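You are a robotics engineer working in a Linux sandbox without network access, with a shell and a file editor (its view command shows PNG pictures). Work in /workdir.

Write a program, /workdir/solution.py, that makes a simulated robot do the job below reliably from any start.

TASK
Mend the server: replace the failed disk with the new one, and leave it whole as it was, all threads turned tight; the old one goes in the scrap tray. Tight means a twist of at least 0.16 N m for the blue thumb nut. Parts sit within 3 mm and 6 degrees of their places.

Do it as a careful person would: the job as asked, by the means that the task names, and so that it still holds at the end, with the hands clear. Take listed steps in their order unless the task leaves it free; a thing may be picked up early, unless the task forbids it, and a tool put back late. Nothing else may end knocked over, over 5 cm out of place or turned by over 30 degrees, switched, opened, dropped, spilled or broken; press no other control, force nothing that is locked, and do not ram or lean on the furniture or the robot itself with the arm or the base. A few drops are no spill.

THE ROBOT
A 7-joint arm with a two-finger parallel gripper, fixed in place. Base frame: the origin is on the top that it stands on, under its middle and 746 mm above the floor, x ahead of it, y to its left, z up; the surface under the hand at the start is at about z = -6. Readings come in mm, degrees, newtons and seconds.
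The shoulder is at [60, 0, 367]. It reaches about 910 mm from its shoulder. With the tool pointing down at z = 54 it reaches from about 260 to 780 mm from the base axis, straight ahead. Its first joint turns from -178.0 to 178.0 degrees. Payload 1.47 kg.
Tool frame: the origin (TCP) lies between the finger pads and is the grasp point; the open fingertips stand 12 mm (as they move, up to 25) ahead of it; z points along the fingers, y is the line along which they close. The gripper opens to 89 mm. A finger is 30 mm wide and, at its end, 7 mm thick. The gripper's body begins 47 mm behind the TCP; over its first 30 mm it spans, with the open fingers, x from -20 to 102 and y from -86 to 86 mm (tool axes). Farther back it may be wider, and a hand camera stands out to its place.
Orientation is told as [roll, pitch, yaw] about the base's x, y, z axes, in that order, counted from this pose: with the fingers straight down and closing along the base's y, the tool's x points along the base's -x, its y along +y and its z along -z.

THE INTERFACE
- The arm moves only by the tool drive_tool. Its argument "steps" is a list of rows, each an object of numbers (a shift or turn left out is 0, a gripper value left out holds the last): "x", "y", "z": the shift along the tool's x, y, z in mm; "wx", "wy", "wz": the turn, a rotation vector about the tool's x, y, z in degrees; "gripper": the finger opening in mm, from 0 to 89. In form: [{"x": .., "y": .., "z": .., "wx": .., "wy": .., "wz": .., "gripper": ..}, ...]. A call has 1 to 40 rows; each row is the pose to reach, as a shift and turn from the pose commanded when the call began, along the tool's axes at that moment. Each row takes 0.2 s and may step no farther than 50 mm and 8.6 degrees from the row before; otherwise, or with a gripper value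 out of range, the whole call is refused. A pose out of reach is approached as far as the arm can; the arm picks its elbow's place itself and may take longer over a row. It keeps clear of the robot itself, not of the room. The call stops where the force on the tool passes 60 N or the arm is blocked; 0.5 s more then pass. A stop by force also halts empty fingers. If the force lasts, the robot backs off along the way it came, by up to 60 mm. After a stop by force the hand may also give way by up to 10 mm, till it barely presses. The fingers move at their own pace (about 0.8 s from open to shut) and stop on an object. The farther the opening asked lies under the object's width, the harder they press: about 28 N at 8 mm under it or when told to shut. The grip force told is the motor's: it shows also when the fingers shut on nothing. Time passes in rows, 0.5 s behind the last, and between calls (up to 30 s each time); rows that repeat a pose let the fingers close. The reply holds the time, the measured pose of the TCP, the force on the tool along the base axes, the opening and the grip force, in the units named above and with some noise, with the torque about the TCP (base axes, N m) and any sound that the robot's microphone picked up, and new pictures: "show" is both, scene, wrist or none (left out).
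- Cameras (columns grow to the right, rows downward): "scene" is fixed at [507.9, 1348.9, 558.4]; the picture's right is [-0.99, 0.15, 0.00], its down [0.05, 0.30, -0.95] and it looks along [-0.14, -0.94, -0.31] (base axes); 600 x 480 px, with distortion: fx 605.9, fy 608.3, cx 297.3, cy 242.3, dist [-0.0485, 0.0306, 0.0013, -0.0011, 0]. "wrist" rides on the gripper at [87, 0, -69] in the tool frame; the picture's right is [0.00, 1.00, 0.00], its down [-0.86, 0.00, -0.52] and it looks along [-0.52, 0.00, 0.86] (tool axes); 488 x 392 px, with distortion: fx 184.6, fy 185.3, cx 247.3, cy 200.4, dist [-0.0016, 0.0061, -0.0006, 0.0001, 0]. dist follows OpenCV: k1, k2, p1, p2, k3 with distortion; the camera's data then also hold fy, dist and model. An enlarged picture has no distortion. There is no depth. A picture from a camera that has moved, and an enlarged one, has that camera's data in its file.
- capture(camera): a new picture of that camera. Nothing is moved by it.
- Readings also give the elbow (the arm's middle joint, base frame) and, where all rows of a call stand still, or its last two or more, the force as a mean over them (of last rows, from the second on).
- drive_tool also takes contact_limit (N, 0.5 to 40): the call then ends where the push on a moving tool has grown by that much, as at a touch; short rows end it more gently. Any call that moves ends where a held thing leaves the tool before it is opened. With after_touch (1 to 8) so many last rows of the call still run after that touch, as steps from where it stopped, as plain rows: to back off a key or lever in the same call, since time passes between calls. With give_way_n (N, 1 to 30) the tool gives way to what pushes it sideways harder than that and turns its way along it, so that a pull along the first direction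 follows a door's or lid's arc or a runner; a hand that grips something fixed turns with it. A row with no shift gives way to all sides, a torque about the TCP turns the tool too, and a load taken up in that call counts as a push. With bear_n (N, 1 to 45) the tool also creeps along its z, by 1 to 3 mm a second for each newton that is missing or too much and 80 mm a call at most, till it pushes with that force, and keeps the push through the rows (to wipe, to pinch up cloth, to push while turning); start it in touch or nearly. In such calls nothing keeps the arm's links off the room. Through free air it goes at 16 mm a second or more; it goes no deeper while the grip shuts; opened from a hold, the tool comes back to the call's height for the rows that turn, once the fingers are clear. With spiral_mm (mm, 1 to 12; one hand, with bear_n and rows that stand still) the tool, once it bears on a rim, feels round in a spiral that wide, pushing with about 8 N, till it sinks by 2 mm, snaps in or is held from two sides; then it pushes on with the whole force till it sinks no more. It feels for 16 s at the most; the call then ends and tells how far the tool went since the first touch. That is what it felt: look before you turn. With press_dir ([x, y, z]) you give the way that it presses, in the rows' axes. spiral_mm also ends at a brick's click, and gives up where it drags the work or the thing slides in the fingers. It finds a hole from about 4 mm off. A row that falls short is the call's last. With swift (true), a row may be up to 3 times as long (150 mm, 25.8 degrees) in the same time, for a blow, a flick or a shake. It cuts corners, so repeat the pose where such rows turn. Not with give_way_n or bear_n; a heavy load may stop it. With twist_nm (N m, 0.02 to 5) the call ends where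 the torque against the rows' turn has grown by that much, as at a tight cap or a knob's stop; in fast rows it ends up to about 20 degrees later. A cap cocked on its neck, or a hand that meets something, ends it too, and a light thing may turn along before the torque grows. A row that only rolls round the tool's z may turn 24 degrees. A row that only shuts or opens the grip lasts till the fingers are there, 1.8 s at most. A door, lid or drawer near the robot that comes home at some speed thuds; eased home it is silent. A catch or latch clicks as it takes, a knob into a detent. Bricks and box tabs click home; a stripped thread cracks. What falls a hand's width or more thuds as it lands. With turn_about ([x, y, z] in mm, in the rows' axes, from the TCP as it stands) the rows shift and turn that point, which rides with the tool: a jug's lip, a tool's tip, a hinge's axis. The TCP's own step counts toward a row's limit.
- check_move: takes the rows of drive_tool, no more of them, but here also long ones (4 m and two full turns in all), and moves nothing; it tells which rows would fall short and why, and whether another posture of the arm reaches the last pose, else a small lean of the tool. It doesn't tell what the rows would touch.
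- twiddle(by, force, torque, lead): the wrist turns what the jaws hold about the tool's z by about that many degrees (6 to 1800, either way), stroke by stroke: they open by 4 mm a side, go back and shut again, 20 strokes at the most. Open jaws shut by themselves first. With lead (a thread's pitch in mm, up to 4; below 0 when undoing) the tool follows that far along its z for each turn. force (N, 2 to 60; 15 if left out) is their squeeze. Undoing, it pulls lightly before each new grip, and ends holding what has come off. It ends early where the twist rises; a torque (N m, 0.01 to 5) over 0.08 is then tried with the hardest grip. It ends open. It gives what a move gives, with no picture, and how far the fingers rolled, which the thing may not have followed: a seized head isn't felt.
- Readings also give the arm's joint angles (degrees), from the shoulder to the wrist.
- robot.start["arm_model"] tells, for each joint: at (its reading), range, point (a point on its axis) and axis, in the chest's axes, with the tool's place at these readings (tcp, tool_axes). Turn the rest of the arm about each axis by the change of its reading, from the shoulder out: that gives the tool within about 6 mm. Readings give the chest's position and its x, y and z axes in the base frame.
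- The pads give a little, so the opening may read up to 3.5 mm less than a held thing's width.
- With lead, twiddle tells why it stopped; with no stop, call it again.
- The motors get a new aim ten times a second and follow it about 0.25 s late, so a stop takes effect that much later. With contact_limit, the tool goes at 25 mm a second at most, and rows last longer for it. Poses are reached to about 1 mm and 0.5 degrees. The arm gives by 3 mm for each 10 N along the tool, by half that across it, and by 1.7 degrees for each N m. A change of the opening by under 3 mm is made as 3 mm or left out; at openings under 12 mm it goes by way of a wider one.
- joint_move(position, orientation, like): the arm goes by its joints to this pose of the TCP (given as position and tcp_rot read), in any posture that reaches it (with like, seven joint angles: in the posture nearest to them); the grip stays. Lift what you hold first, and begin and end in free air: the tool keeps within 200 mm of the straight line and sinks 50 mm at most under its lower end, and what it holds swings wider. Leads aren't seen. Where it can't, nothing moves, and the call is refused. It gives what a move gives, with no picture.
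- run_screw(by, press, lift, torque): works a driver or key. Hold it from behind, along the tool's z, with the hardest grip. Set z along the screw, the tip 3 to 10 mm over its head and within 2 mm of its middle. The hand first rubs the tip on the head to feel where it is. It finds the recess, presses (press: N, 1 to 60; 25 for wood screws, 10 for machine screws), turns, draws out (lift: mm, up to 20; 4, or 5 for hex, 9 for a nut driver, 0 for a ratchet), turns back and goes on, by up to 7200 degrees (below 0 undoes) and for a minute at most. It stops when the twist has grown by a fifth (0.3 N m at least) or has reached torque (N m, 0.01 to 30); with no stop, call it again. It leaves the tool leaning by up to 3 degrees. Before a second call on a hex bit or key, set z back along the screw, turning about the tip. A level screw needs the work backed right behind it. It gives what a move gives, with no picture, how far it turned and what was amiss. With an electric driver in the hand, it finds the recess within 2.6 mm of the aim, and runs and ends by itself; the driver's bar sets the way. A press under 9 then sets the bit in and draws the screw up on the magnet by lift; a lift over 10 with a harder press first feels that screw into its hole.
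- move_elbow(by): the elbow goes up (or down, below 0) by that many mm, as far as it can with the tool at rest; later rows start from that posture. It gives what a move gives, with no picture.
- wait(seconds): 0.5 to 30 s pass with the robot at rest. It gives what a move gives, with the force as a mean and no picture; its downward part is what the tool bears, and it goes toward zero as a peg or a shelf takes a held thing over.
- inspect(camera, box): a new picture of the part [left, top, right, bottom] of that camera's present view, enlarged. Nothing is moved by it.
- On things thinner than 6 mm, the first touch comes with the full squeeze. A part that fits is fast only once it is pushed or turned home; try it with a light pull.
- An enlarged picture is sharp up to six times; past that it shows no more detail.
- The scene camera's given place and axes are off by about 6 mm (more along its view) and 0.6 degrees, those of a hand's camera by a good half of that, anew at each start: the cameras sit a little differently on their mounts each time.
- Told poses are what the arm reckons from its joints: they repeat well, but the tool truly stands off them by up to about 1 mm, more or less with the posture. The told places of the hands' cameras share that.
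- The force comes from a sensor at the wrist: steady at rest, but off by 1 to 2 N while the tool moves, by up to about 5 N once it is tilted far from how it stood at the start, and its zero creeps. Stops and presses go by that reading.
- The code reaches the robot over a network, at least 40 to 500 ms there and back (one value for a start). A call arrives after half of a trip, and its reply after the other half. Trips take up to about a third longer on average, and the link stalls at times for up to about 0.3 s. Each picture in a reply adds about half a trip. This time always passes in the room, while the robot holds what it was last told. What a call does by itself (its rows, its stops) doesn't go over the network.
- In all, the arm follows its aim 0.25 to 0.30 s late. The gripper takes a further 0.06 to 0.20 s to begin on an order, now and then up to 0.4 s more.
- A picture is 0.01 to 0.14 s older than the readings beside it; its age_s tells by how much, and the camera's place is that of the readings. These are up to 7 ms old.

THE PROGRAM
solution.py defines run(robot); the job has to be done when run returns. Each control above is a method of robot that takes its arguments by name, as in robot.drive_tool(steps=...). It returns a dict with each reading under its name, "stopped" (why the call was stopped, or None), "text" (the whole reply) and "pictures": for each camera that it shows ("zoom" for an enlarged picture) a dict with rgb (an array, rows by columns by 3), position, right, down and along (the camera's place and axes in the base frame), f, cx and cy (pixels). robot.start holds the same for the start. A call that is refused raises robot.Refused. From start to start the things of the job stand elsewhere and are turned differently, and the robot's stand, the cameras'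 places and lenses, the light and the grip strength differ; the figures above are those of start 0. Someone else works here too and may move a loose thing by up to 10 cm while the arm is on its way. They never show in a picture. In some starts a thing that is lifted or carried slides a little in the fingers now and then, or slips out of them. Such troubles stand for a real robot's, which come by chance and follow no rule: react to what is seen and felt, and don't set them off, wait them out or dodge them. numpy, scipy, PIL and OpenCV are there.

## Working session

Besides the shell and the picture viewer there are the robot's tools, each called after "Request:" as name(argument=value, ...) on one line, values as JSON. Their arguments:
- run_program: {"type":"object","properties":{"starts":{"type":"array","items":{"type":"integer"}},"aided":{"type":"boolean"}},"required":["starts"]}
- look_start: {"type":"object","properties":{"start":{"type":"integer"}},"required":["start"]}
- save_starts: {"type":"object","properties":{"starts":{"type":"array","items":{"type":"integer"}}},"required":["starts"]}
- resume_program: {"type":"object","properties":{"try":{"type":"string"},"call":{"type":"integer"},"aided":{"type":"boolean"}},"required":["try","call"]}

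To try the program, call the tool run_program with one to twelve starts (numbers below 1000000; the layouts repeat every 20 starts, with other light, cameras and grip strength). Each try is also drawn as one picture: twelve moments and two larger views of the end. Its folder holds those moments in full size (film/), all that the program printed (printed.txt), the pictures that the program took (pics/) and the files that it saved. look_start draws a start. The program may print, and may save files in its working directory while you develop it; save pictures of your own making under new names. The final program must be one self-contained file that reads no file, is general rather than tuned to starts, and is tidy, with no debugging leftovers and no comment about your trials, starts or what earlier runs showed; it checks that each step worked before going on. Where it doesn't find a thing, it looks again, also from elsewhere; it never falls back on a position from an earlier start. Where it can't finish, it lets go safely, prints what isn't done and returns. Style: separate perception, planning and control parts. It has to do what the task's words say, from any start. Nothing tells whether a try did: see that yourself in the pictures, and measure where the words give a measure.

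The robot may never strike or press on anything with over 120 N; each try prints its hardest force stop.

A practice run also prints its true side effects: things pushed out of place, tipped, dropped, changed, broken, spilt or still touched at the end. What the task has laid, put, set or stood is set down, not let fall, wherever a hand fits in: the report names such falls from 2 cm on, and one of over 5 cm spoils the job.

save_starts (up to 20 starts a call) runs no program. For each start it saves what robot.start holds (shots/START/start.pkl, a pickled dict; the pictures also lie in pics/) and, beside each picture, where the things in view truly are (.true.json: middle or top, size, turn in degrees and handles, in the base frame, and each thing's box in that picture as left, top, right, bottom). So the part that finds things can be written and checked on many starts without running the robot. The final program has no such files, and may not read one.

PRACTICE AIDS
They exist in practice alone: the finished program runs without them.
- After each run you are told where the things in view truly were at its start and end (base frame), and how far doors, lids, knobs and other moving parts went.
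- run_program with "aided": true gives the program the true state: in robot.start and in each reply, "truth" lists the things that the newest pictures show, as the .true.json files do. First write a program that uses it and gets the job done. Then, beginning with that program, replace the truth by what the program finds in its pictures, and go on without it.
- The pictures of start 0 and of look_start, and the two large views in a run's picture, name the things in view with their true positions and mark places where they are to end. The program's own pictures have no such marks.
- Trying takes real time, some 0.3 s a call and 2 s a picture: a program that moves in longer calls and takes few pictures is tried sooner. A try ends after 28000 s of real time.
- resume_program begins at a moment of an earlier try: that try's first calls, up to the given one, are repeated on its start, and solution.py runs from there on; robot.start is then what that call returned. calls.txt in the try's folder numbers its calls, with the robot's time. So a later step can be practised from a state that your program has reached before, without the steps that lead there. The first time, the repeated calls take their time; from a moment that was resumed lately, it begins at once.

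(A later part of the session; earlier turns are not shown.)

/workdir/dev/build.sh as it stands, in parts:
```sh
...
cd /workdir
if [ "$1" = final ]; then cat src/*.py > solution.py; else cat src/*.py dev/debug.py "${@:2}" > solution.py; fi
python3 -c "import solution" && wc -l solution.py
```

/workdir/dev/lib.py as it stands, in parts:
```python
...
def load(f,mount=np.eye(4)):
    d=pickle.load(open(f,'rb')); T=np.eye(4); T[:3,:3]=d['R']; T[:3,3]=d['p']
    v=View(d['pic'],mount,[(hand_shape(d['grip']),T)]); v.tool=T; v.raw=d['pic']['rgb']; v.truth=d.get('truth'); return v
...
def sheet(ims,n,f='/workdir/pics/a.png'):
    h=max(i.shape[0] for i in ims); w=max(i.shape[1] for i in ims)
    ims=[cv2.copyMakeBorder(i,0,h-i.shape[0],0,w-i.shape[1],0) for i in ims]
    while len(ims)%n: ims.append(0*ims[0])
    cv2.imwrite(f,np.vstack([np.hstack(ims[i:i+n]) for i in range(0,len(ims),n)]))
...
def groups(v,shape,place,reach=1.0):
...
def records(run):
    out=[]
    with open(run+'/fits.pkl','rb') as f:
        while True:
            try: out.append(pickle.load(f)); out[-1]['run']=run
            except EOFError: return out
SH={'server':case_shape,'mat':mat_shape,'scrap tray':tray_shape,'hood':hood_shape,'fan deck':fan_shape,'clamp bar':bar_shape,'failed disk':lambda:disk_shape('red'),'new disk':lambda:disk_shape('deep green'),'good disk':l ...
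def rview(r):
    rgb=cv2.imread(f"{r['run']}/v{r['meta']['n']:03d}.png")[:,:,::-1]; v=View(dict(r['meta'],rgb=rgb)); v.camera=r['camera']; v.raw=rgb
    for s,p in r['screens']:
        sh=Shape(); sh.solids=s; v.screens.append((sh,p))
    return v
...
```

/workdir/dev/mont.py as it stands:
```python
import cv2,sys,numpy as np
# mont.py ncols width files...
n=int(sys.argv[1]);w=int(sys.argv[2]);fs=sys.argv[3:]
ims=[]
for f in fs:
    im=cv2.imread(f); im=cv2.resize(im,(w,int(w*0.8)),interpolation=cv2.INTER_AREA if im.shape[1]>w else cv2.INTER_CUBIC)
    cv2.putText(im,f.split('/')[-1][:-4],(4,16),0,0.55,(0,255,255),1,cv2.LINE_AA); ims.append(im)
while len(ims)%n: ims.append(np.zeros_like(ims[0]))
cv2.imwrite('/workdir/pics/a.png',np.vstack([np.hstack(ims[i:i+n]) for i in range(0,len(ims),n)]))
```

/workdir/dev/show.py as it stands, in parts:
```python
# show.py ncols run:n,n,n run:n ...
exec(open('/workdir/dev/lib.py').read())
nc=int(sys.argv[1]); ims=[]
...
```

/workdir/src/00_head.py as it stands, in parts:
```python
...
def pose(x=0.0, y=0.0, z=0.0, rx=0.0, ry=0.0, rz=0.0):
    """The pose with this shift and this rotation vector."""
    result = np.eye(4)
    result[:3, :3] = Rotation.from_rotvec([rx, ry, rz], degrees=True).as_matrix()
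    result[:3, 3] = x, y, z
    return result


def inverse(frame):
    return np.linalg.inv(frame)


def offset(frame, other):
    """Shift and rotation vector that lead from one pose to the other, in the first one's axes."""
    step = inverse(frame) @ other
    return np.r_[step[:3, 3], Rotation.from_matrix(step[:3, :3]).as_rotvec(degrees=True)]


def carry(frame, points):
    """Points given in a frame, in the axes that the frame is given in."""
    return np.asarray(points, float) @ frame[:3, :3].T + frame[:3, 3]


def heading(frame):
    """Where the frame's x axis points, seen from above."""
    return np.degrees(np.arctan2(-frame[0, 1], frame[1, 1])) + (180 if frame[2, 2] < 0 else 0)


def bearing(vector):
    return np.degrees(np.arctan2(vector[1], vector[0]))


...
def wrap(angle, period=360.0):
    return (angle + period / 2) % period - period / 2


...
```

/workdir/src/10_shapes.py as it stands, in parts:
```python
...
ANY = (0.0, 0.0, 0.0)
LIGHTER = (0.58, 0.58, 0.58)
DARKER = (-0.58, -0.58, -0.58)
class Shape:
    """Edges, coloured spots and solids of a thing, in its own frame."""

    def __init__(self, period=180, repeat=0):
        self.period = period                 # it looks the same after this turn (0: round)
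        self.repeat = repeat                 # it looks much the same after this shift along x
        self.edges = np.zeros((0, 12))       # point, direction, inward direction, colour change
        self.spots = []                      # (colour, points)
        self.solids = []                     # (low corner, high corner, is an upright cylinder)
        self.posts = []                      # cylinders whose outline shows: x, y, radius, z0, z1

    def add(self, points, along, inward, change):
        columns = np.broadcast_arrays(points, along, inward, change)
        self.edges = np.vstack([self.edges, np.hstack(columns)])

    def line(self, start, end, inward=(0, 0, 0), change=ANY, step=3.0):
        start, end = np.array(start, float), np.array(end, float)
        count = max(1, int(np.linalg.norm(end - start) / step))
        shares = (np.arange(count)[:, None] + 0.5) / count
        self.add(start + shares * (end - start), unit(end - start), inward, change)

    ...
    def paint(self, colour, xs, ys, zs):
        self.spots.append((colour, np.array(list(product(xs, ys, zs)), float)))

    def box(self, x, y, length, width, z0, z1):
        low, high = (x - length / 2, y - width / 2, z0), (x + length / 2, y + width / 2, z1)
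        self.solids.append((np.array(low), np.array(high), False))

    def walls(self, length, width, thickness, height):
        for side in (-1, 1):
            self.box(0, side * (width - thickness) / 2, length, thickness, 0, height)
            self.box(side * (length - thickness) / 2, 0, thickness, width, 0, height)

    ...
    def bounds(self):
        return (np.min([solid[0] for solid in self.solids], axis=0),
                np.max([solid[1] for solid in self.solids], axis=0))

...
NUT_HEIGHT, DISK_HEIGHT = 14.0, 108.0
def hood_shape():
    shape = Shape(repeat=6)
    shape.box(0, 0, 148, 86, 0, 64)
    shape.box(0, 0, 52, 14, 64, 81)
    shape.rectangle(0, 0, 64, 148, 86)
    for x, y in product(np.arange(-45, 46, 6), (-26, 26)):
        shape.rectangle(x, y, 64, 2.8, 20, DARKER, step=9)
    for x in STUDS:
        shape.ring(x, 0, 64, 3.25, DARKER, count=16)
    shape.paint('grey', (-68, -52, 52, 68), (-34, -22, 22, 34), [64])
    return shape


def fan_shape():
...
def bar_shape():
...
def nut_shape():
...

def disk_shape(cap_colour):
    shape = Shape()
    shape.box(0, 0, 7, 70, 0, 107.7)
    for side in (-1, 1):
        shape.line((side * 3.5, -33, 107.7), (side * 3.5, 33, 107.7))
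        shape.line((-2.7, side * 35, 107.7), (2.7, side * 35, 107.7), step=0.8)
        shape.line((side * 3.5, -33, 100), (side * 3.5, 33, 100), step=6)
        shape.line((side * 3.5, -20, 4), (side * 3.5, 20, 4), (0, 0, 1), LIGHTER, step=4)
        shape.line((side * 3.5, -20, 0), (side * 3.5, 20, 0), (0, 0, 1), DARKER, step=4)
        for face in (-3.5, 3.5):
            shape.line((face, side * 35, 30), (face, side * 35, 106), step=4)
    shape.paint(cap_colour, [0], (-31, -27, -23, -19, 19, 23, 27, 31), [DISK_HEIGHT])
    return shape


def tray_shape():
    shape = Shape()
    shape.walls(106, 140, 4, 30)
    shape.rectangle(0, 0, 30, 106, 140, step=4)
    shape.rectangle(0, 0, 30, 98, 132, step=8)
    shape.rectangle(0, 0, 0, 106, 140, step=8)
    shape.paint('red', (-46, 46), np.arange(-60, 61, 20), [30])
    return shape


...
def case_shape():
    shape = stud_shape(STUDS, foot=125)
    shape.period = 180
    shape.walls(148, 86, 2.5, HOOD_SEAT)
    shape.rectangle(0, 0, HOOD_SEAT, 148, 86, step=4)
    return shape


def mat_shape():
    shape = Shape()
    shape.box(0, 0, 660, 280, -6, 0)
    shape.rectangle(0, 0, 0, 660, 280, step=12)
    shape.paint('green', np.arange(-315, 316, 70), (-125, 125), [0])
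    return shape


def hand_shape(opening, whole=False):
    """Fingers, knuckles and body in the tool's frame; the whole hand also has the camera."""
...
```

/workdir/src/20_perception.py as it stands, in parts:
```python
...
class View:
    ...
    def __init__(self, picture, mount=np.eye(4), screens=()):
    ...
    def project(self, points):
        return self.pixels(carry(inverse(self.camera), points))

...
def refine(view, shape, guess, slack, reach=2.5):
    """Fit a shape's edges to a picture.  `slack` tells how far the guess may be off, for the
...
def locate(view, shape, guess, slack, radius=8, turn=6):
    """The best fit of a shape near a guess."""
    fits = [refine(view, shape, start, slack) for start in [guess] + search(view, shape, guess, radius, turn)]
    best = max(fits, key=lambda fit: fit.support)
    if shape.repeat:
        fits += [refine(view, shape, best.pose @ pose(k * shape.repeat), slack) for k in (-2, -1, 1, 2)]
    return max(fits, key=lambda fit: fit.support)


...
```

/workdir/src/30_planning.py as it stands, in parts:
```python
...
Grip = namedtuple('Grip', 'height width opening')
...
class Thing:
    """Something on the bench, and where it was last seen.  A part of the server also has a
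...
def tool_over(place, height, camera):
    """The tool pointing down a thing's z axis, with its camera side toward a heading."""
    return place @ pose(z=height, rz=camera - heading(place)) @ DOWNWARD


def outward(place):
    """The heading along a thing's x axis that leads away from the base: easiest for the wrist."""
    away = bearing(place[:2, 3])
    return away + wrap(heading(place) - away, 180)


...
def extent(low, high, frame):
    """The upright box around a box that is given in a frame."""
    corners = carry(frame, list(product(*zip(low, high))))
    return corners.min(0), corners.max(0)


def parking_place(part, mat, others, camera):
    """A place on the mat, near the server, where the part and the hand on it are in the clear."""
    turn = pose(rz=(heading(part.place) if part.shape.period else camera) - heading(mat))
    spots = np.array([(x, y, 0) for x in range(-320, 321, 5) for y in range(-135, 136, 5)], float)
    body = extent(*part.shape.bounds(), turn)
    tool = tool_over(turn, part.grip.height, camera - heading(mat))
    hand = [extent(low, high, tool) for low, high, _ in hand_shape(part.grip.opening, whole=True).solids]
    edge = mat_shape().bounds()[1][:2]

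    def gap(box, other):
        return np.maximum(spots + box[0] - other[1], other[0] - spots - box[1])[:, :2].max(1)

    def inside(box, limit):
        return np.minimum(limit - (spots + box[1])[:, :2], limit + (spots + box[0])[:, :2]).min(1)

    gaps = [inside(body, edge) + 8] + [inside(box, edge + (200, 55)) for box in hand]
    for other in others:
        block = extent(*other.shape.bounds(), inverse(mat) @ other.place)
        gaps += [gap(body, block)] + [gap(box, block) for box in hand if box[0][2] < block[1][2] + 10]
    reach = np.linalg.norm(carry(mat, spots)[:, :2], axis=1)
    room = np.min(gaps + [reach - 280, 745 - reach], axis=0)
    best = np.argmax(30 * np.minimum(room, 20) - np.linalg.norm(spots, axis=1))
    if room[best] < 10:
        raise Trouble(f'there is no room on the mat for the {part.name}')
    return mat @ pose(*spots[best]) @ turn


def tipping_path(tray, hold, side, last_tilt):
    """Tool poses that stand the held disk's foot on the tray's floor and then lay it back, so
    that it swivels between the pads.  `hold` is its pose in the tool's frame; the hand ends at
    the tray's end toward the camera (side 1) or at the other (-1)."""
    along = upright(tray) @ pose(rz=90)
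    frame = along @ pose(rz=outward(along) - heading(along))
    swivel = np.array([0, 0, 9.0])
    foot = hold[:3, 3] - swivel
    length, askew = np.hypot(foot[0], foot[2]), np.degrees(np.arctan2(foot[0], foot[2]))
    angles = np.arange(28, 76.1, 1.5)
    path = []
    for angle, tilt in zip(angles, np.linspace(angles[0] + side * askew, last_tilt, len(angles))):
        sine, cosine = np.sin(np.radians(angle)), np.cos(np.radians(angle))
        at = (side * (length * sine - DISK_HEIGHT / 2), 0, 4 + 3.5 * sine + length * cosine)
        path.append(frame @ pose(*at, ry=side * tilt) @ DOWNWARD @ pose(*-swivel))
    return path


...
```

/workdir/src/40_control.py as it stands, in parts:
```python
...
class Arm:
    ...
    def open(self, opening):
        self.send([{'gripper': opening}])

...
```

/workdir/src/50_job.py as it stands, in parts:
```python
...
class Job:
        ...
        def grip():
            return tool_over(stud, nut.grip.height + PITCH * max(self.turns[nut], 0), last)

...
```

View /workdir/pics/a.png

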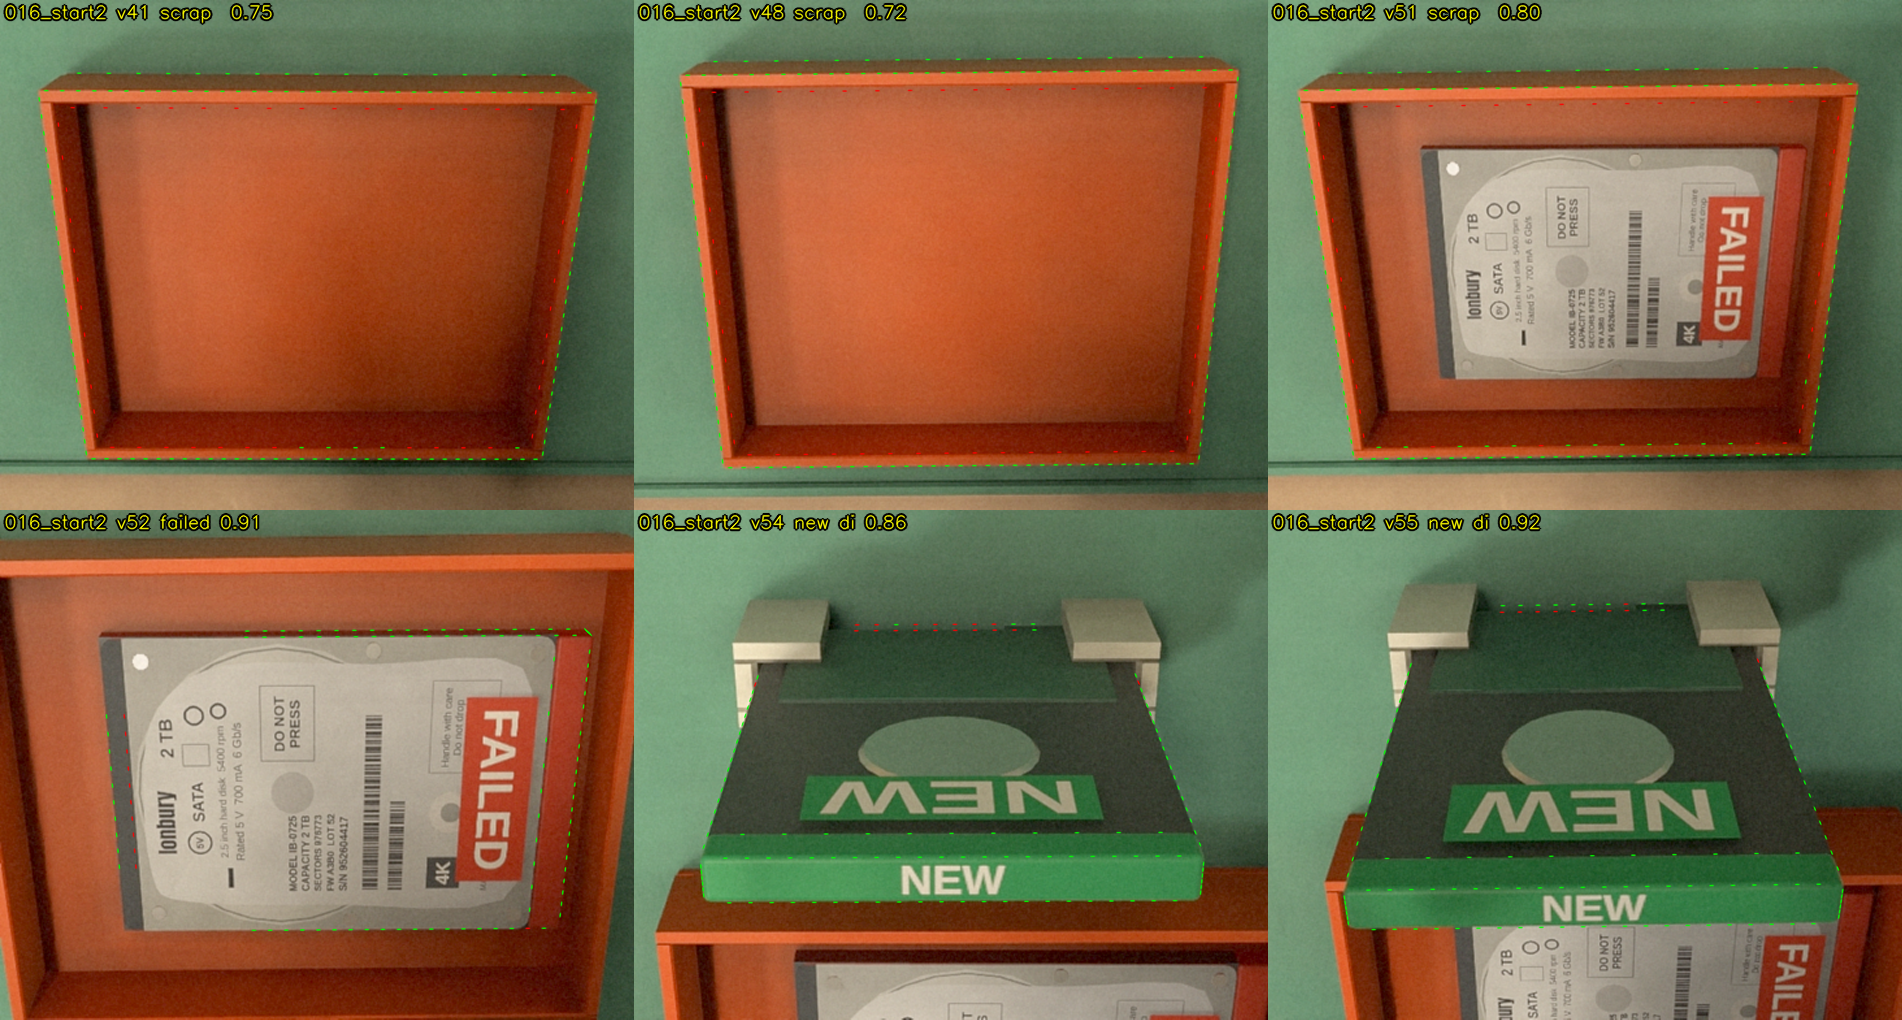

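```bash
cd /workdir && cat > dev/t6.py <<'E'
exec(open('/workdir/dev/lib.py').read())
R=records('runs/016_start2')
def rect(v,place,x,k=7):
    ys=np.arange(-40,40,1/k); zs=np.arange(112,-6,-1/k)
    P=np.stack(np.broadcast_arrays(x,ys[None],zs[:,None]),-1)
    px=v.project(carry(place,P.reshape(-1,3))).reshape(len(zs),len(ys),2)
    im=cv2.remap(v.raw[:,:,::-1].copy(),px.astype('f4'),None,cv2.INTER_CUBIC); im=(255*(im/255.)**.6).astype('u1')
    for z in range(0,111,10): cv2.line(im,(0,int((112-z)*k)),(20,int((112-z)*k)),(0,0,255)); cv2.putText(im,str(z),(22,int((112-z)*k)+4),0,.4,(0,0,255))
    for y in range(-30,31,10): cv2.line(im,(int((y+40)*k),len(zs)-20),(int((y+40)*k),len(zs)),(0,0,255)); cv2.putText(im,str(y),(int((y+40)*k),len(zs)-22),0,.4,(0,0,255))
    return im
ims=[]
for n in (55,56,52):
    rs=[r for r in R if r['meta']['n']==n]; r=rs[0]; v=rview(r)
    p=r['args'][0] if n==56 else r['pose']
    eye=carry(inverse(p),v.camera[:3,3]); print(n,eye)
    back=n!=52
    if (eye[0]>0)==back: p=p@pose(rz=180)
    ims.append(rect(v,p,-3.5 if back else 3.5))
sheet(ims,3)
E
python3 dev/t6.py
```

```text
55 [ 91.62   2.84 226.92]
56 [ 92.3    2.51 175.96]
52 [-278.05   88.47   42.04]
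```

View /workdir/pics/a.png

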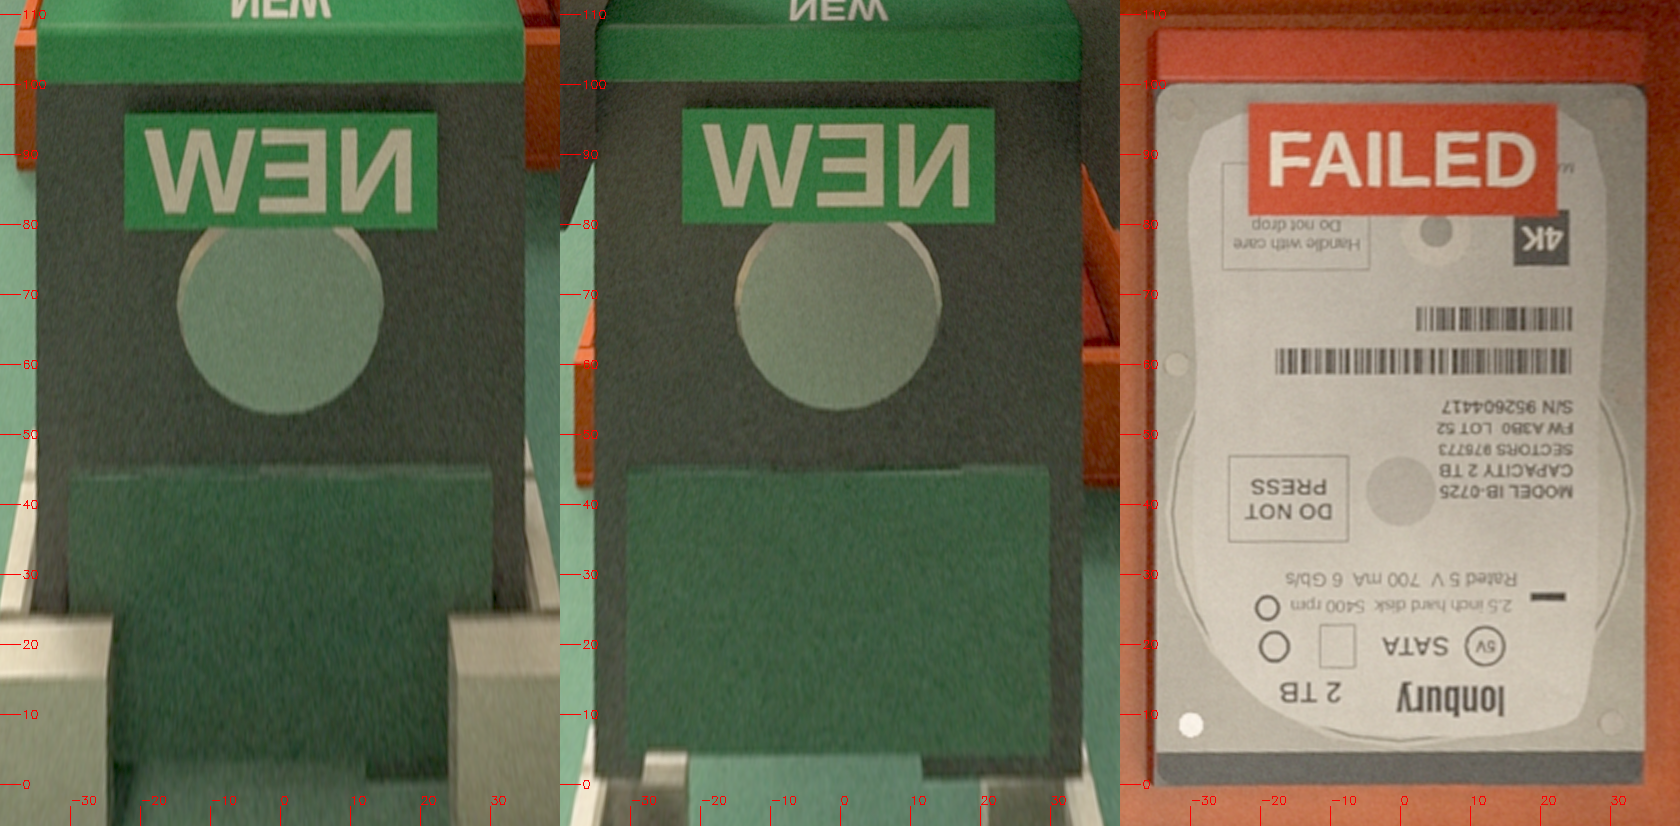

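```bash
cd /workdir && python3 - <<'E'
import re
p='src/10_shapes.py'; s=open(p).read()
s=s.replace('''    def __init__(self, period=180, repeat=0):
        self.period = period                 # it looks the same after this turn (0: round)
        self.repeat = repeat                 # it looks much the same after this shift along x
''','''    def __init__(self, period=180, aliases=()):
        self.period = period                 # its outline is the same after this turn (0: round)
        self.aliases = aliases               # moves after which it looks much the same
''')
s=s.replace("shape = Shape(repeat=6)","shape = Shape(aliases=[pose(x) for x in (-12, -6, 6, 12)])")
a=s.index('def disk_shape'); b=s.index('def tray_shape')
s=s[:a]+'''def disk_shape(colour, tint=ANY):
    """A disk with its light face toward x.  Cap and tags have a colour; the foot is keyed."""
    shape = Shape(aliases=[pose(rz=180)])
    shape.box(0, 0, 7, 70, 0, 107.7)
    for side, change in ((-1, tint), (1, DARKER)):
        shape.line((side * 3.5, -33, 107.7), (side * 3.5, 33, 107.7))
        shape.line((-2.7, side * 35, 107.7), (2.7, side * 35, 107.7), step=0.8)
        shape.line((side * 3.5, -33, 100), (side * 3.5, 33, 100), step=6)
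        for way in (-1, 1):
            shape.line((way * 3.5, side * 35, 30), (way * 3.5, side * 35, 106), step=4)
            shape.line((side * 4.3, -21, 89 + 8 * way), (side * 4.3, 21, 89 + 8 * way), (0, 0, -way), change)
            shape.line((side * 4.3, 22 * way, 82), (side * 4.3, 22 * way, 96), (0, -way, 0), change)
    shape.line((3.5, -22, 4.3), (3.5, 22, 4.3), (0, 0, 1), LIGHTER, step=2)
    shape.line((3.5, -22, 0), (3.5, 22, 0), (0, 0, 1), DARKER, step=4)
    shape.line((-3.5, -22, 4), (-3.5, 11, 4))
    shape.line((-3.5, 13, 0), (-3.5, 22, 0))
    angle = np.radians(np.arange(-70, 71, 7))
    out = np.c_[0 * angle, np.sin(angle), -np.cos(angle)]
    shape.add((-4.3, 0, 68.5) + 14.3 * out, np.cross((1, 0, 0), out), -out, LIGHTER)
    shape.paint(colour, [0], (-31, -27, -23, -19, 19, 23, 27, 31), [DISK_HEIGHT])
    return shape


'''+s[b:]
s=s.replace("shape.walls(106, 140, 4, 30)","shape.walls(106, 140, 3, 30)").replace("98, 132, step=8","100, 134, step=8")
open(p,'w').write(s)
p='src/20_perception.py'; s=open(p).read()
s=s.replace('''    if shape.repeat:
        fits += [refine(view, shape, best.pose @ pose(k * shape.repeat), slack) for k in (-2, -1, 1, 2)]
''','''    fits += [refine(view, shape, best.pose @ alias, slack) for alias in shape.aliases]
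''')
open(p,'w').write(s)
p='dev/lib.py'; s=open(p).read()
s=s.replace("disk_shape('red')","disk_shape('red',(1,0,0))").replace("disk_shape('deep green')","disk_shape('deep green',(0,1,0))")
open(p,'w').write(s)
p='dev/debug.py'; s=open(p).read()
s=s.replace("shape.repeat","shape.aliases"); open(p,'w').write(s)
E
cat > dev/t6.py <<'E'
exec(open('/workdir/dev/lib.py').read())
R=records('runs/016_start2')
seen=set()
for r in R:
    n=r['meta']['n']
    if 'disk' in r['name'] and n not in seen and n>8:
        seen.add(n); v=rview(r); sh=SH[r['name']]()
        g=r['args'][0] if r['fn']=='refine' else r['pose']
        fs=[refine(v,sh,g@a,r['args'][1]) for a in (np.eye(4),pose(rz=180))]
        print(n,r['name'],r['fn'],[round(f.support,2) for f in fs],[offset(g@a,f.pose) for f,a in zip(fs,(np.eye(4),pose(rz=180)))])
        if n in (45,52,55,56): groups(v,sh,max(fs,key=lambda f:f.support).pose)
E
python3 dev/t6.py; cat shots/0/pics/*scene*.true.json | head -c 2500
```

```text
43 failed disk locate [np.float64(0.74), np.float64(0.92)] [array([-0.2 , -0.01, -0.25, -0.  ,  0.03,  0.04]), array([ 0.15,  0.04, -0.19,  0.01, -0.01,  0.04])]
44 failed disk locate [np.float64(0.76), np.float64(0.99)] [array([-0.08, -0.01, -0.1 , -0.  ,  0.  , -0.  ]), array([ 0.05,  0.  , -0.05,  0.  , -0.  ,  0.01])]
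45 failed disk refine [np.float64(0.13), np.float64(0.98)] [array([ 2.8 , -0.4 , -0.34, -0.28, -2.74, -0.45]), array([ 0.93, -0.23, -3.6 , -0.13, -0.16, -0.06])]
      [ -3.5   0.  107.7] r31.5 22 found 1.00 outward -0.05 +- 0.49
      [  0.  -35.  107.7] r2.2 6 found 1.00 outward -0.00 +- 0.03
      [ -3.5   0.  100. ] r30.0 11 found 1.00 outward -0.19 +- 0.06
      [ -3.5 -35.   68. ] r36.0 19 found 1.00 outward 0.04 +- 0.16
      [-4.3  0.  81. ] r19.5 14 found 1.00 outward 0.21 +- 0.19
      [ -4.3 -22.   89. ] r5.2 4 found 1.00 outward 0.20 +- 0.02
      [-4.3  0.  97. ] r19.5 14 found 1.00 outward 0.01 +- 0.02
      [-4.3 22.  89. ] r5.2 4 found 1.00 outward 0.18 +- 0.01
      [  3.5   0.  107.7] r31.5 22 found 1.00 outward -0.19 +- 0.12
      [-3.5 35.  68. ] r36.0 15 found 1.00 outward 0.05 +- 0.15
      [-3.5 -5.5  4. ] r15.0 11 found 1.00 outward 0.04 +- 0.09
      [-3.5 17.5  0. ] r3.0 3 found 1.00 outward -0.23 +- 0.02
      [-4.3  0.  57.8] r14.6 21 found 1.00 outward -0.10 +- 0.05
46 failed disk refine [np.float64(0.6), np.float64(0.93)] [array([ 0.04,  0.38,  0.7 ,  0.2 ,  0.9 , -0.32]), array([ 0.42, -0.38,  0.94, -0.2 , -1.39, -0.34])]
49 failed disk refine [np.float64(0.62), np.float64(0.9)] [array([ 0.01,  0.11,  0.06,  0.12,  0.03, -0.19]), array([-1.6 , -0.12, -0.79, -0.13,  1.28, -0.32])]
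52 failed disk locate [np.float64(0.77), np.float64(0.97)] [array([ 1.27, -0.35,  0.48,  0.1 ,  0.38, -1.04]), array([-0.31,  0.09,  0.24, -0.1 , -0.34, -0.4 ])]
      [  0.  -35.  107.7] r2.2 6 found 1.00 outward 0.18 +- 0.03
      [ -3.5 -35.   68. ] r36.0 19 found 1.00 outward 0.06 +- 0.03
      [  3.5 -35.   68. ] r36.0 19 found 1.00 outward -0.03 +- 0.09
      [  3.5   0.  107.7] r31.5 22 found 1.00 outward -0.09 +- 0.05
      [  3.5   0.  100. ] r30.0 11 found 1.00 outward -0.02 +- 0.02
      [ 4.3  0.  81. ] r19.5 14 found 0.86 outward -0.01 +- 0.03
      [  4.3 -22.   89. ] r5.2 4 found 1.00 outward -0.08 +- 0.01
      [ 3.5 35.  68. ] r36.0 19 found 1.00 outward 0.03 +- 0.07
      [ 4.3  0.  97. ] r19.5 14 found 1.00 outward 0.04 +- 0.04
      [ 4.3 22.  89. ] r5.2 4 found 1.00 outward 0.11 +- 0.03
      [3.5 0.  4.3] r21.0 22 found 1.00 outward -0.11 +- 0.08
      [3.5 0.  0. ] r20.0 11 found 1.00 outward 0.40 +- 0.06
54 new disk locate [np.float64(0.7), np.float64(0.94)] [array([-0.21, -0.01, -0.21, -0.  ,  0.07, -0.04]), array([ 0.22,  0.01, -0.19,  0.  , -0.06, -0.07])]
55 new disk locate [np.float64(0.72), np.float64(0.94)] [array([-0.01, -0.01, -0.09, -0.  , -0.  , -0.02]), array([ 0.09,  0.01, -0.06,  0.  , -0.02, -0.07])]
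      [ -3.5   0.  107.7] r31.5 22 found 1.00 outward -0.08 +- 0.12
      [  0.  -35.  107.7] r2.2 6 found 1.00 outward 0.08 +- 0.02
      [ -3.5   0.  100. ] r30.0 11 found 1.00 outward -0.11 +- 0.03
      [ -3.5 -35.   68. ] r36.0 19 found 1.00 outward -0.02 +- 0.04
      [-4.3  0.  81. ] r19.5 14 found 0.93 outward 0.16 +- 0.62
      [ -4.3 -22.   89. ] r5.2 4 found 1.00 outward 0.14 +- 0.01
      [-4.3  0.  97. ] r19.5 14 found 1.00 outward -0.00 +- 0.01
      [-4.3 22.  89. ] r5.2 4 found 1.00 outward 0.17 +- 0.01
      [  3.5   0.  107.7] r31.5 22 found 1.00 outward -0.21 +- 0.04
      [  0.   35.  107.7] r2.2 6 found 1.00 outward 0.07 +- 0.02
      [-3.5 35.  68. ] r36.0 19 found 1.00 outward -0.01 +- 0.23
      [-3.5 -5.5  4. ] r15.0 11 found 1.00 outward 0.40 +- 0.21
      [-3.5 17.5  0. ] r3.0 3 found 1.00 outward -0.03 +- 0.03
      [-4.3  0.  57.8] r14.6 21 found 1.00 outward -0.16 +- 0.04
56 new disk refine [np.float64(0.67), np.float64(0.96)] [array([-0.13,  0.3 , -0.25, -0.02, -0.18,  0.08]), array([ 0.25, -0.3 , -0.18,  0.  ,  0.1 , -0.04])]
      [ -3.5   0.  107.7] r31.5 22 found 1.00 outward 0.01 +- 0.32
      [  0.  -35.  107.7] r2.2 6 found 1.00 outward 0.04 +- 0.02
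      [ -3.5   0.  100. ] r30.0 11 found 1.00 outward -0.22 +- 0.04
      [ -3.5 -35.   68. ] r36.0 19 found 1.00 outward 0.03 +- 0.07
      [-4.3  0.  81. ] r19.5 14 found 0.64 outward 0.16 +- 0.17
      [ -4.3 -22.   89. ] r5.2 4 found 1.00 outward 0.18 +- 0.01
      [-4.3  0.  97. ] r19.5 14 found 1.00 outward 0.04 +- 0.02
      [-4.3 22.  89. ] r5.2 4 found 1.00 outward 0.21 +- 0.02
      [  3.5   0.  107.7] r31.5 22 found 1.00 outward -0.10 +- 0.08
      [-3.5 35.  68. ] r36.0 14 found 1.00 outward 0.03 +- 0.07
      [-3.5 -5.5  4. ] r15.0 11 found 1.00 outward 0.07 +- 0.03
      [-3.5 17.5  0. ] r3.0 3 found 1.00 outward -0.13 +- 0.01
      [-4.3  0.  57.8] r14.6 21 found 1.00 outward -0.14 +- 0.04
57 new disk refine [np.float64(0.68), np.float64(0.96)] [array([ 3.04, -0.15, -0.83, -0.21, -2.35,  0.24]), array([-1.63,  0.09, -0.39,  0.1 ,  1.22,  0.02])]
58 new disk locate [np.float64(0.77), np.float64(0.98)] [array([ 0.29, -0.77, -0.01, -0.45, -0.16,  0.35]), array([ 0.16,  0.58,  0.06,  0.34, -0.11,  0.26])]
{"time_s": 0.0, "things": [{"name": "silver hood", "centre": [389.0, 300.0, 124.0], "size": [148.0, 86.0, 81.0], "yaw": -126.0, "tilt": 0, "foot_top_z": [84.0, 165.0], "box": [236, 258, 315, 325]}, {"name": "new disk", "centre": [284.0, 191.0, 54.0], "size": [7.0, 70.0, 108.0], "yaw": -126.0, "tilt": 0, "foot_top_z": [0.0, 108.0], "box": [315, 268, 337, 318]}, {"name": "blue thumb nut", "centre": [423.0, 347.0, 157.0], "size": [25.0, 25.0, 14.0], "yaw": 155.0, "tilt": 0, "foot_top_z": [150.0, 164.0], "box": [254, 273, 268, 284]}, {"name": "blue thumb nut", "centre": [354.0, 253.0, 156.0], "size": [25.0, 25.0, 14.0], "yaw": -91.0, "tilt": 0, "foot_top_z": [149.0, 163.0], "box": [285, 254, 298, 265]}, {"name": "scrap tray", "top": [230.0, 100.0, 4.0], "size": [98.0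, 132.0], "yaw": -126.0}, {"name": "server case", "centre": [389.0, 300.0, 80.0], "size": [148.0, 86.0, 160.0], "yaw": -126.0, "tilt": 0, "foot_top_z": [0.0, 160.0], "box": [237, 296, 315, 364]}, {"name": "small green work tray", "centre": [397.0, 294.0, 11.0], "size": [660.0, 280.0, 34.0], "yaw": -126.0, "tilt": 0, "foot_top_z": [-6.0, 28.0], "box": [96, 291, 397, 468]}]}
```

```bash
cd /workdir && sed -i 's/side \* 4\.3,/side * 4.4,/g; s/shape.add((-4.3, 0, 68.5)/shape.add((-4.2, 0, 68.5)/' src/10_shapes.py && python3 - <<'E'
p='src/30_planning.py'; s=open(p).read()
a=s.index('def parking_place'); b=s.index('def tipping_path')
s=s[:a]+'''def parking_places(part, turn, camera, mat, blocks):
    """Places on the mat where a part and the hand on it are clear of the blocks, best first.
    All is in the mat's frame; each place comes with the blocks that it takes up."""
    spots = np.array([(x, y, 0) for x in range(-320, 321, 5) for y in range(-135, 136, 5)], float)
    body = extent(*part.shape.bounds(), pose(rz=turn))
    tool = tool_over(np.eye(4), part.grip.height, camera)
    hand = [extent(low, high, tool) for low, high, _ in hand_shape(part.grip.opening, whole=True).solids]
    edge = mat_shape().bounds()[1][:2]

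    def gap(box, other):
        return np.maximum(spots + box[0] - other[1], other[0] - spots - box[1])[:, :2].max(1)

    def inside(box, limit):
        return np.minimum(limit - (spots + box[1])[:, :2], limit + (spots + box[0])[:, :2]).min(1)

    gaps = [inside(body, edge)] + [inside(box, edge + ((0, 0) if box[0][2] < 10 else (200, 55))) for box in hand]
    gaps += [gap(box, block) for box, block in product([body] + hand, blocks) if box[0][2] < block[1][2] + 10]
    reach = np.linalg.norm(carry(mat, spots)[:, :2], axis=1)
    room = np.min(gaps + [reach - 280, 745 - reach], axis=0)
    merit = np.where(room >= 10, 30 * np.minimum(room, 20) - np.linalg.norm(spots, axis=1), -np.inf)
    while np.isfinite(merit.max()):
        spot = spots[merit.argmax()]
        yield pose(*spot, rz=turn), [(spot + low, spot + high) for low, high in [body] + hand if low[2] < 25]
        merit[np.linalg.norm(spots - spot, axis=1) < 50] = -np.inf


def plan_parking(parts, camera, mat, blocks):
    """Places on the mat for these parts, set down in this order; None if they don't all fit."""
    if not parts:
        return []
    for turn in (0, 90, -90):
        if abs(wrap(camera + turn - bearing(mat[:2, 3]))) < 100:
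            for place, taken in parking_places(parts[0], turn, camera + turn - heading(mat), mat, blocks):
                rest = plan_parking(parts[1:], camera, mat, blocks + taken[:1])
                if rest is not None:
                    return [place] + rest
    return None


'''+s[b:]
open(p,'w').write(s)
E
cat > dev/t7.py <<'E'
exec(open('/workdir/dev/lib.py').read())
import json
rng=np.random.default_rng(0)
for s in range(20):
    T={t['name']:t for t in json.load(open(glob.glob(f'shots/{s}/pics/*scene*.true.json')[0]))['things']}
    c=T['server case']; S=pose(*c['centre'][:2],0,rz=c['yaw']); mat=S@pose(0,10)
    parts=[Thing('n',nut_shape(),Grip(26,24.5,33)) for _ in 'ab']+[Thing('hood', hood_shape(), Grip(91, 14, 32)),Thing('fan', fan_shape(), Grip(25, 48, 60)),Thing('bar', bar_shape(), Grip(25.5, 24, 36))]
    others=[(case_shape(),S),(hood_shape(),S@pose(z=84)),(tray_shape(),S@pose(255,-10)),(disk_shape('red'),S@pose(150,-20))]
    blocks=[extent(*sh.bounds(),inverse(mat)@p) for sh,p in others]
    t=time.time(); P=plan_parking(parts,outward(S),mat,blocks)
    print(s,inverse(mat)[:2,3].round(),[ (int(p[0,3]),int(p[1,3]),round(heading(p))) for p in P] if P else None,'%.2f'%(time.time()-t), [wrap(T[k]['yaw']-c['yaw']) for k in ('new disk','scrap tray') if k in T])
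E
python3 dev/t7.py
```

```text
0 [ 471. -148.] [(-155, 0, 0), (-155, -65, 0), (-170, 75, 0), (-250, -55, 0), (155, 90, 0)] 0.08 [0.0, 0.0]
1 [-420. -323.] [(-155, 85, 0), (-220, 0, 0), (-220, -75, 0), (-250, 70, 0), (155, 90, 0)] 0.38 [0.0, 0.0]
2 [ 498. -176.] [(-155, 0, 0), (155, 90, 0), (-170, -75, 0), (-165, 75, 0), (250, 95, 0)] 0.30 [0.0, 0.0]
3 [ 502. -144.] [(-155, 0, 0), (155, 90, 0), (-170, -75, 0), (-165, 75, 0), (250, 95, 0)] 0.29 [0.0, 0.0]
4 [-466. -198.] [(-155, 85, 0), (-220, 0, 0), (-150, -20, 90), (-275, 40, 90), (155, 90, 0)] 0.37 [0.0, 0.0]
5 [ 503. -271.] [(-155, 0, 0), (155, 90, 0), (-170, -75, 0), (-145, 70, 0), (250, 95, 0)] 0.09 [0.0, 0.0]Traceback (most recent call last):
  File "/workdir/dev/t7.py", line 6, in <module>
    c=T['server case']; S=pose(*c['centre'][:2],0,rz=c['yaw']); mat=S@pose(0,10)
      ~^^^^^^^^^^^^^^^
KeyError: 'server case'
```

```bash
cd /workdir && python3 - <<'E'
p='src/30_planning.py'; s=open(p).read()
a=s.index('def parking_places'); b=s.index('def tipping_path')
s=s[:a]+'''def parking_places(part, turn, mat, blocks):
    """Places in the mat's frame where a part, so turned, and the hand on it are clear of the
    blocks; the nearest to the middle come first."""
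    spots = np.array([(x, y, 0) for x in range(-320, 321, 5) for y in range(-135, 136, 5)], float)
    body = extent(*part.shape.bounds(), pose(rz=turn))
    tool = tool_over(np.eye(4), part.grip.height, turn)
    hand = [extent(low, high, tool) for low, high, _ in hand_shape(part.grip.opening, whole=True).solids]
    edge = mat_shape().bounds()[1][:2]

    def gap(box, other):
        return np.maximum(spots + box[0] - other[1], other[0] - spots - box[1])[:, :2].max(1)

    def inside(box, limit):
        return np.minimum(limit - (spots + box[1])[:, :2], limit + (spots + box[0])[:, :2]).min(1)

    gaps = [inside(box, edge + ((0, 0) if box[0][2] < 10 else (200, 55))) for box in [body] + hand]
    gaps += [gap(box, block) for box, block in product([body] + hand, blocks) if box[0][2] < block[1][2] + 10]
    reach = np.linalg.norm(carry(mat, spots)[:, :2], axis=1)
    room = np.min(gaps + [reach - 280, 745 - reach], axis=0)
    merit = np.where(room >= 10, 30 * np.minimum(room, 20) - np.linalg.norm(spots, axis=1), -np.inf)
    while np.isfinite(merit.max()):
        spot = spots[merit.argmax()]
        yield pose(*spot, rz=turn)
        merit[np.linalg.norm(spots - spot, axis=1) < 50] = -np.inf


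def plan_parking(parts, turns, mat, blocks):
    """A place for the first of these parts that leaves room for the others, or None."""
    for turn in turns:
        for place in parking_places(parts[0], turn, mat, blocks):
            taken = blocks + [extent(*parts[0].shape.bounds(), place)]
            if len(parts) == 1 or plan_parking(parts[1:], turns, mat, taken) is not None:
                return place
    return None


'''+s[b:]
open(p,'w').write(s)
E
cat > dev/t7.py <<'E'
exec(open('/workdir/dev/lib.py').read())
import json
rng=np.random.default_rng(0)
for s in range(20):
    T={t['name']:t for f in glob.glob(f'shots/{s}/pics/*.true.json') for t in json.load(open(f))['things']}
    c=T['silver hood']; S=pose(*c['centre'][:2],0,rz=c['yaw']); mat=S@pose(0,10)
    parts=[Thing('n',nut_shape(),Grip(26,24.5,33)) for _ in 'ab']+[Thing('hood', hood_shape(), Grip(91, 14, 32)),Thing('fan', fan_shape(), Grip(25, 48, 60)),Thing('bar', bar_shape(), Grip(25.5, 24, 36))]
    others=[(case_shape(),S),(hood_shape(),S@pose(z=84)),(tray_shape(),S@pose(255,-10)),(disk_shape('red'),S@pose(150,-20))]
    blocks=[extent(*sh.bounds(),inverse(mat)@p) for sh,p in others]
    t=time.time(); P=[]; o=outward(S)-heading(mat)
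    while parts:
        p=plan_parking(parts,[o],mat,blocks)
        if p is None: p=plan_parking(parts,[o,o+90,o-90],mat,blocks)
        P.append(p); blocks.append(extent(*parts.pop(0).shape.bounds(),p))
    print(s,inverse(mat)[:2,3].round(),[ (int(p[0,3]),int(p[1,3]),round(wrap(heading(p)-o))) for p in P] if P else None,'%.2f'%(time.time()-t), [wrap(T[k]['yaw']-c['yaw']) for k in ('new disk','scrap tray') if k in T], [k for k in T if k not in('silver hood','new disk','blue thumb nut','scrap tray','server case','small green work tray')])
E
python3 dev/t7.py
```

```text
0 [ 471. -148.] [(-155, 0, 0), (-155, -65, 0), (-170, 75, 0), (-250, -55, 0), (155, 90, 0)] 0.23 [0.0, 0.0] []
1 [-420. -323.] [(-155, 85, 0), (-220, 0, 0), (-220, -75, 0), (-250, 70, 0), (155, 90, 0)] 0.35 [0.0, 0.0] ['server leaflet']
2 [ 498. -176.] [(-155, 0, 0), (155, 90, 0), (-170, -75, 0), (-165, 75, 0), (250, 95, 0)] 0.39 [0.0, 0.0] ['server leaflet']
3 [ 502. -144.] [(-155, 0, 0), (155, 90, 0), (-170, -75, 0), (-165, 75, 0), (250, 95, 0)] 0.37 [0.0, 0.0] []
4 [-466. -198.] [(-270, 90, 0), (-265, 25, 0), (-165, 80, 0), (-215, -50, 0), (155, 90, 0)] 2.51 [0.0, 0.0] []
5 [ 503. -271.] [(-155, 0, 0), (155, 90, 0), (-170, -75, 0), (-145, 70, 0), (250, 95, 0)] 0.27 [0.0, 0.0] []
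6 [ 486. -139.] [(-155, 0, 0), (-155, -65, 0), (-170, 75, 0), (-245, -70, 0), (155, 90, 0)] 0.22 [0.0] []
7 [-437. -256.] [(-155, 85, 0), (-220, 0, 0), (-210, -70, 0), (-250, 70, 0), (155, 90, 0)] 0.35 [0.0, 0.0] []
8 [-460. -242.] [(-155, 85, 0), (-220, 0, 0), (-215, -75, 0), (-250, 70, 0), (155, 90, 0)] 0.35 [0.0, 0.0] ['server leaflet']
9 [ 395. -279.] [(-155, 0, 0), (-155, -65, 0), (-170, 75, 0), (-250, -55, 0), (155, 90, 0)] 0.23 [0.0] []
10 [ 472. -245.] [(-155, 0, 0), (-155, -65, 0), (-170, 75, 0), (-245, -85, 0), (155, 90, 0)] 0.23 [0.0, 0.0] []
11 [ 399. -263.] [(-155, 0, 0), (-155, -65, 0), (-170, 75, 0), (-250, -55, 0), (155, 90, 0)] 0.23 [0.0, 0.0] []
12 [ 498. -155.] [(-155, 0, 0), (155, 90, 0), (-170, -75, 0), (-165, 75, 0), (250, 95, 0)] 0.39 [0.0, 0.0] []
13 [-424. -323.] [(-155, 85, 0), (-220, 0, 0), (-220, -75, 0), (-250, 70, 0), (155, 90, 0)] 0.35 [0.0, 0.0] []Traceback (most recent call last):
  File "/workdir/dev/t7.py", line 14, in <module>
    P.append(p); blocks.append(extent(*parts.pop(0).shape.bounds(),p))
                               ~~~~~~^^^^^^^^^^^^^^^^^^^^^^^^^^^^^^^^
  File "/workdir/src/30_planning.py", line 47, in extent
    corners = carry(frame, list(product(*zip(low, high))))
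  File "/workdir/src/00_head.py", line 43, in carry
    return np.asarray(points, float) @ frame[:3, :3].T + frame[:3, 3]
                                       ~~~~~^^^^^^^^
TypeError: 'NoneType' object is not subscriptable
```

```bash
cd /workdir && python3 dev/mont.py 4 480 $(for s in 14 15 16 17 18 19 4 6 9 10 11 13; do cp shots/$s/pics/*scene.png /tmp/s$s.png; echo /tmp/s$s.png; done); python3 - <<'E'
exec(open('/workdir/dev/lib.py').read())
import json
for s in range(14,20):
    T={t['name']:t for f in glob.glob(f'shots/{s}/pics/*.true.json') for t in json.load(open(f))['things']}
    c=T['silver hood']; S=pose(*c['centre'][:2],0,rz=c['yaw']); mat=S@pose(0,10); print(s,inverse(mat)[:2,3].round(), [(carry(inverse(mat),t['centre']),t['size'],t['yaw']-c['yaw'],t['tilt']) for k,t in T.items() if 'leaf' in k])
E
```

```text
14 [-471.  -98.] []
15 [ 502. -151.] [(array([ 34.69, 297.51, 129.  ]), [420.0, 193.0, 265.0], 5.0, 0)]
16 [ 485. -145.] []
17 [ 425. -275.] [(array([-17.46, 302.74, 130.  ]), [420.0, 193.0, 265.0], -3.0, 0)]
18 [ 449. -134.] [(array([ -1.41, 286.98, 131.  ]), [420.0, 193.0, 265.0], 6.0, 0)]
19 [ 385. -277.] []
```

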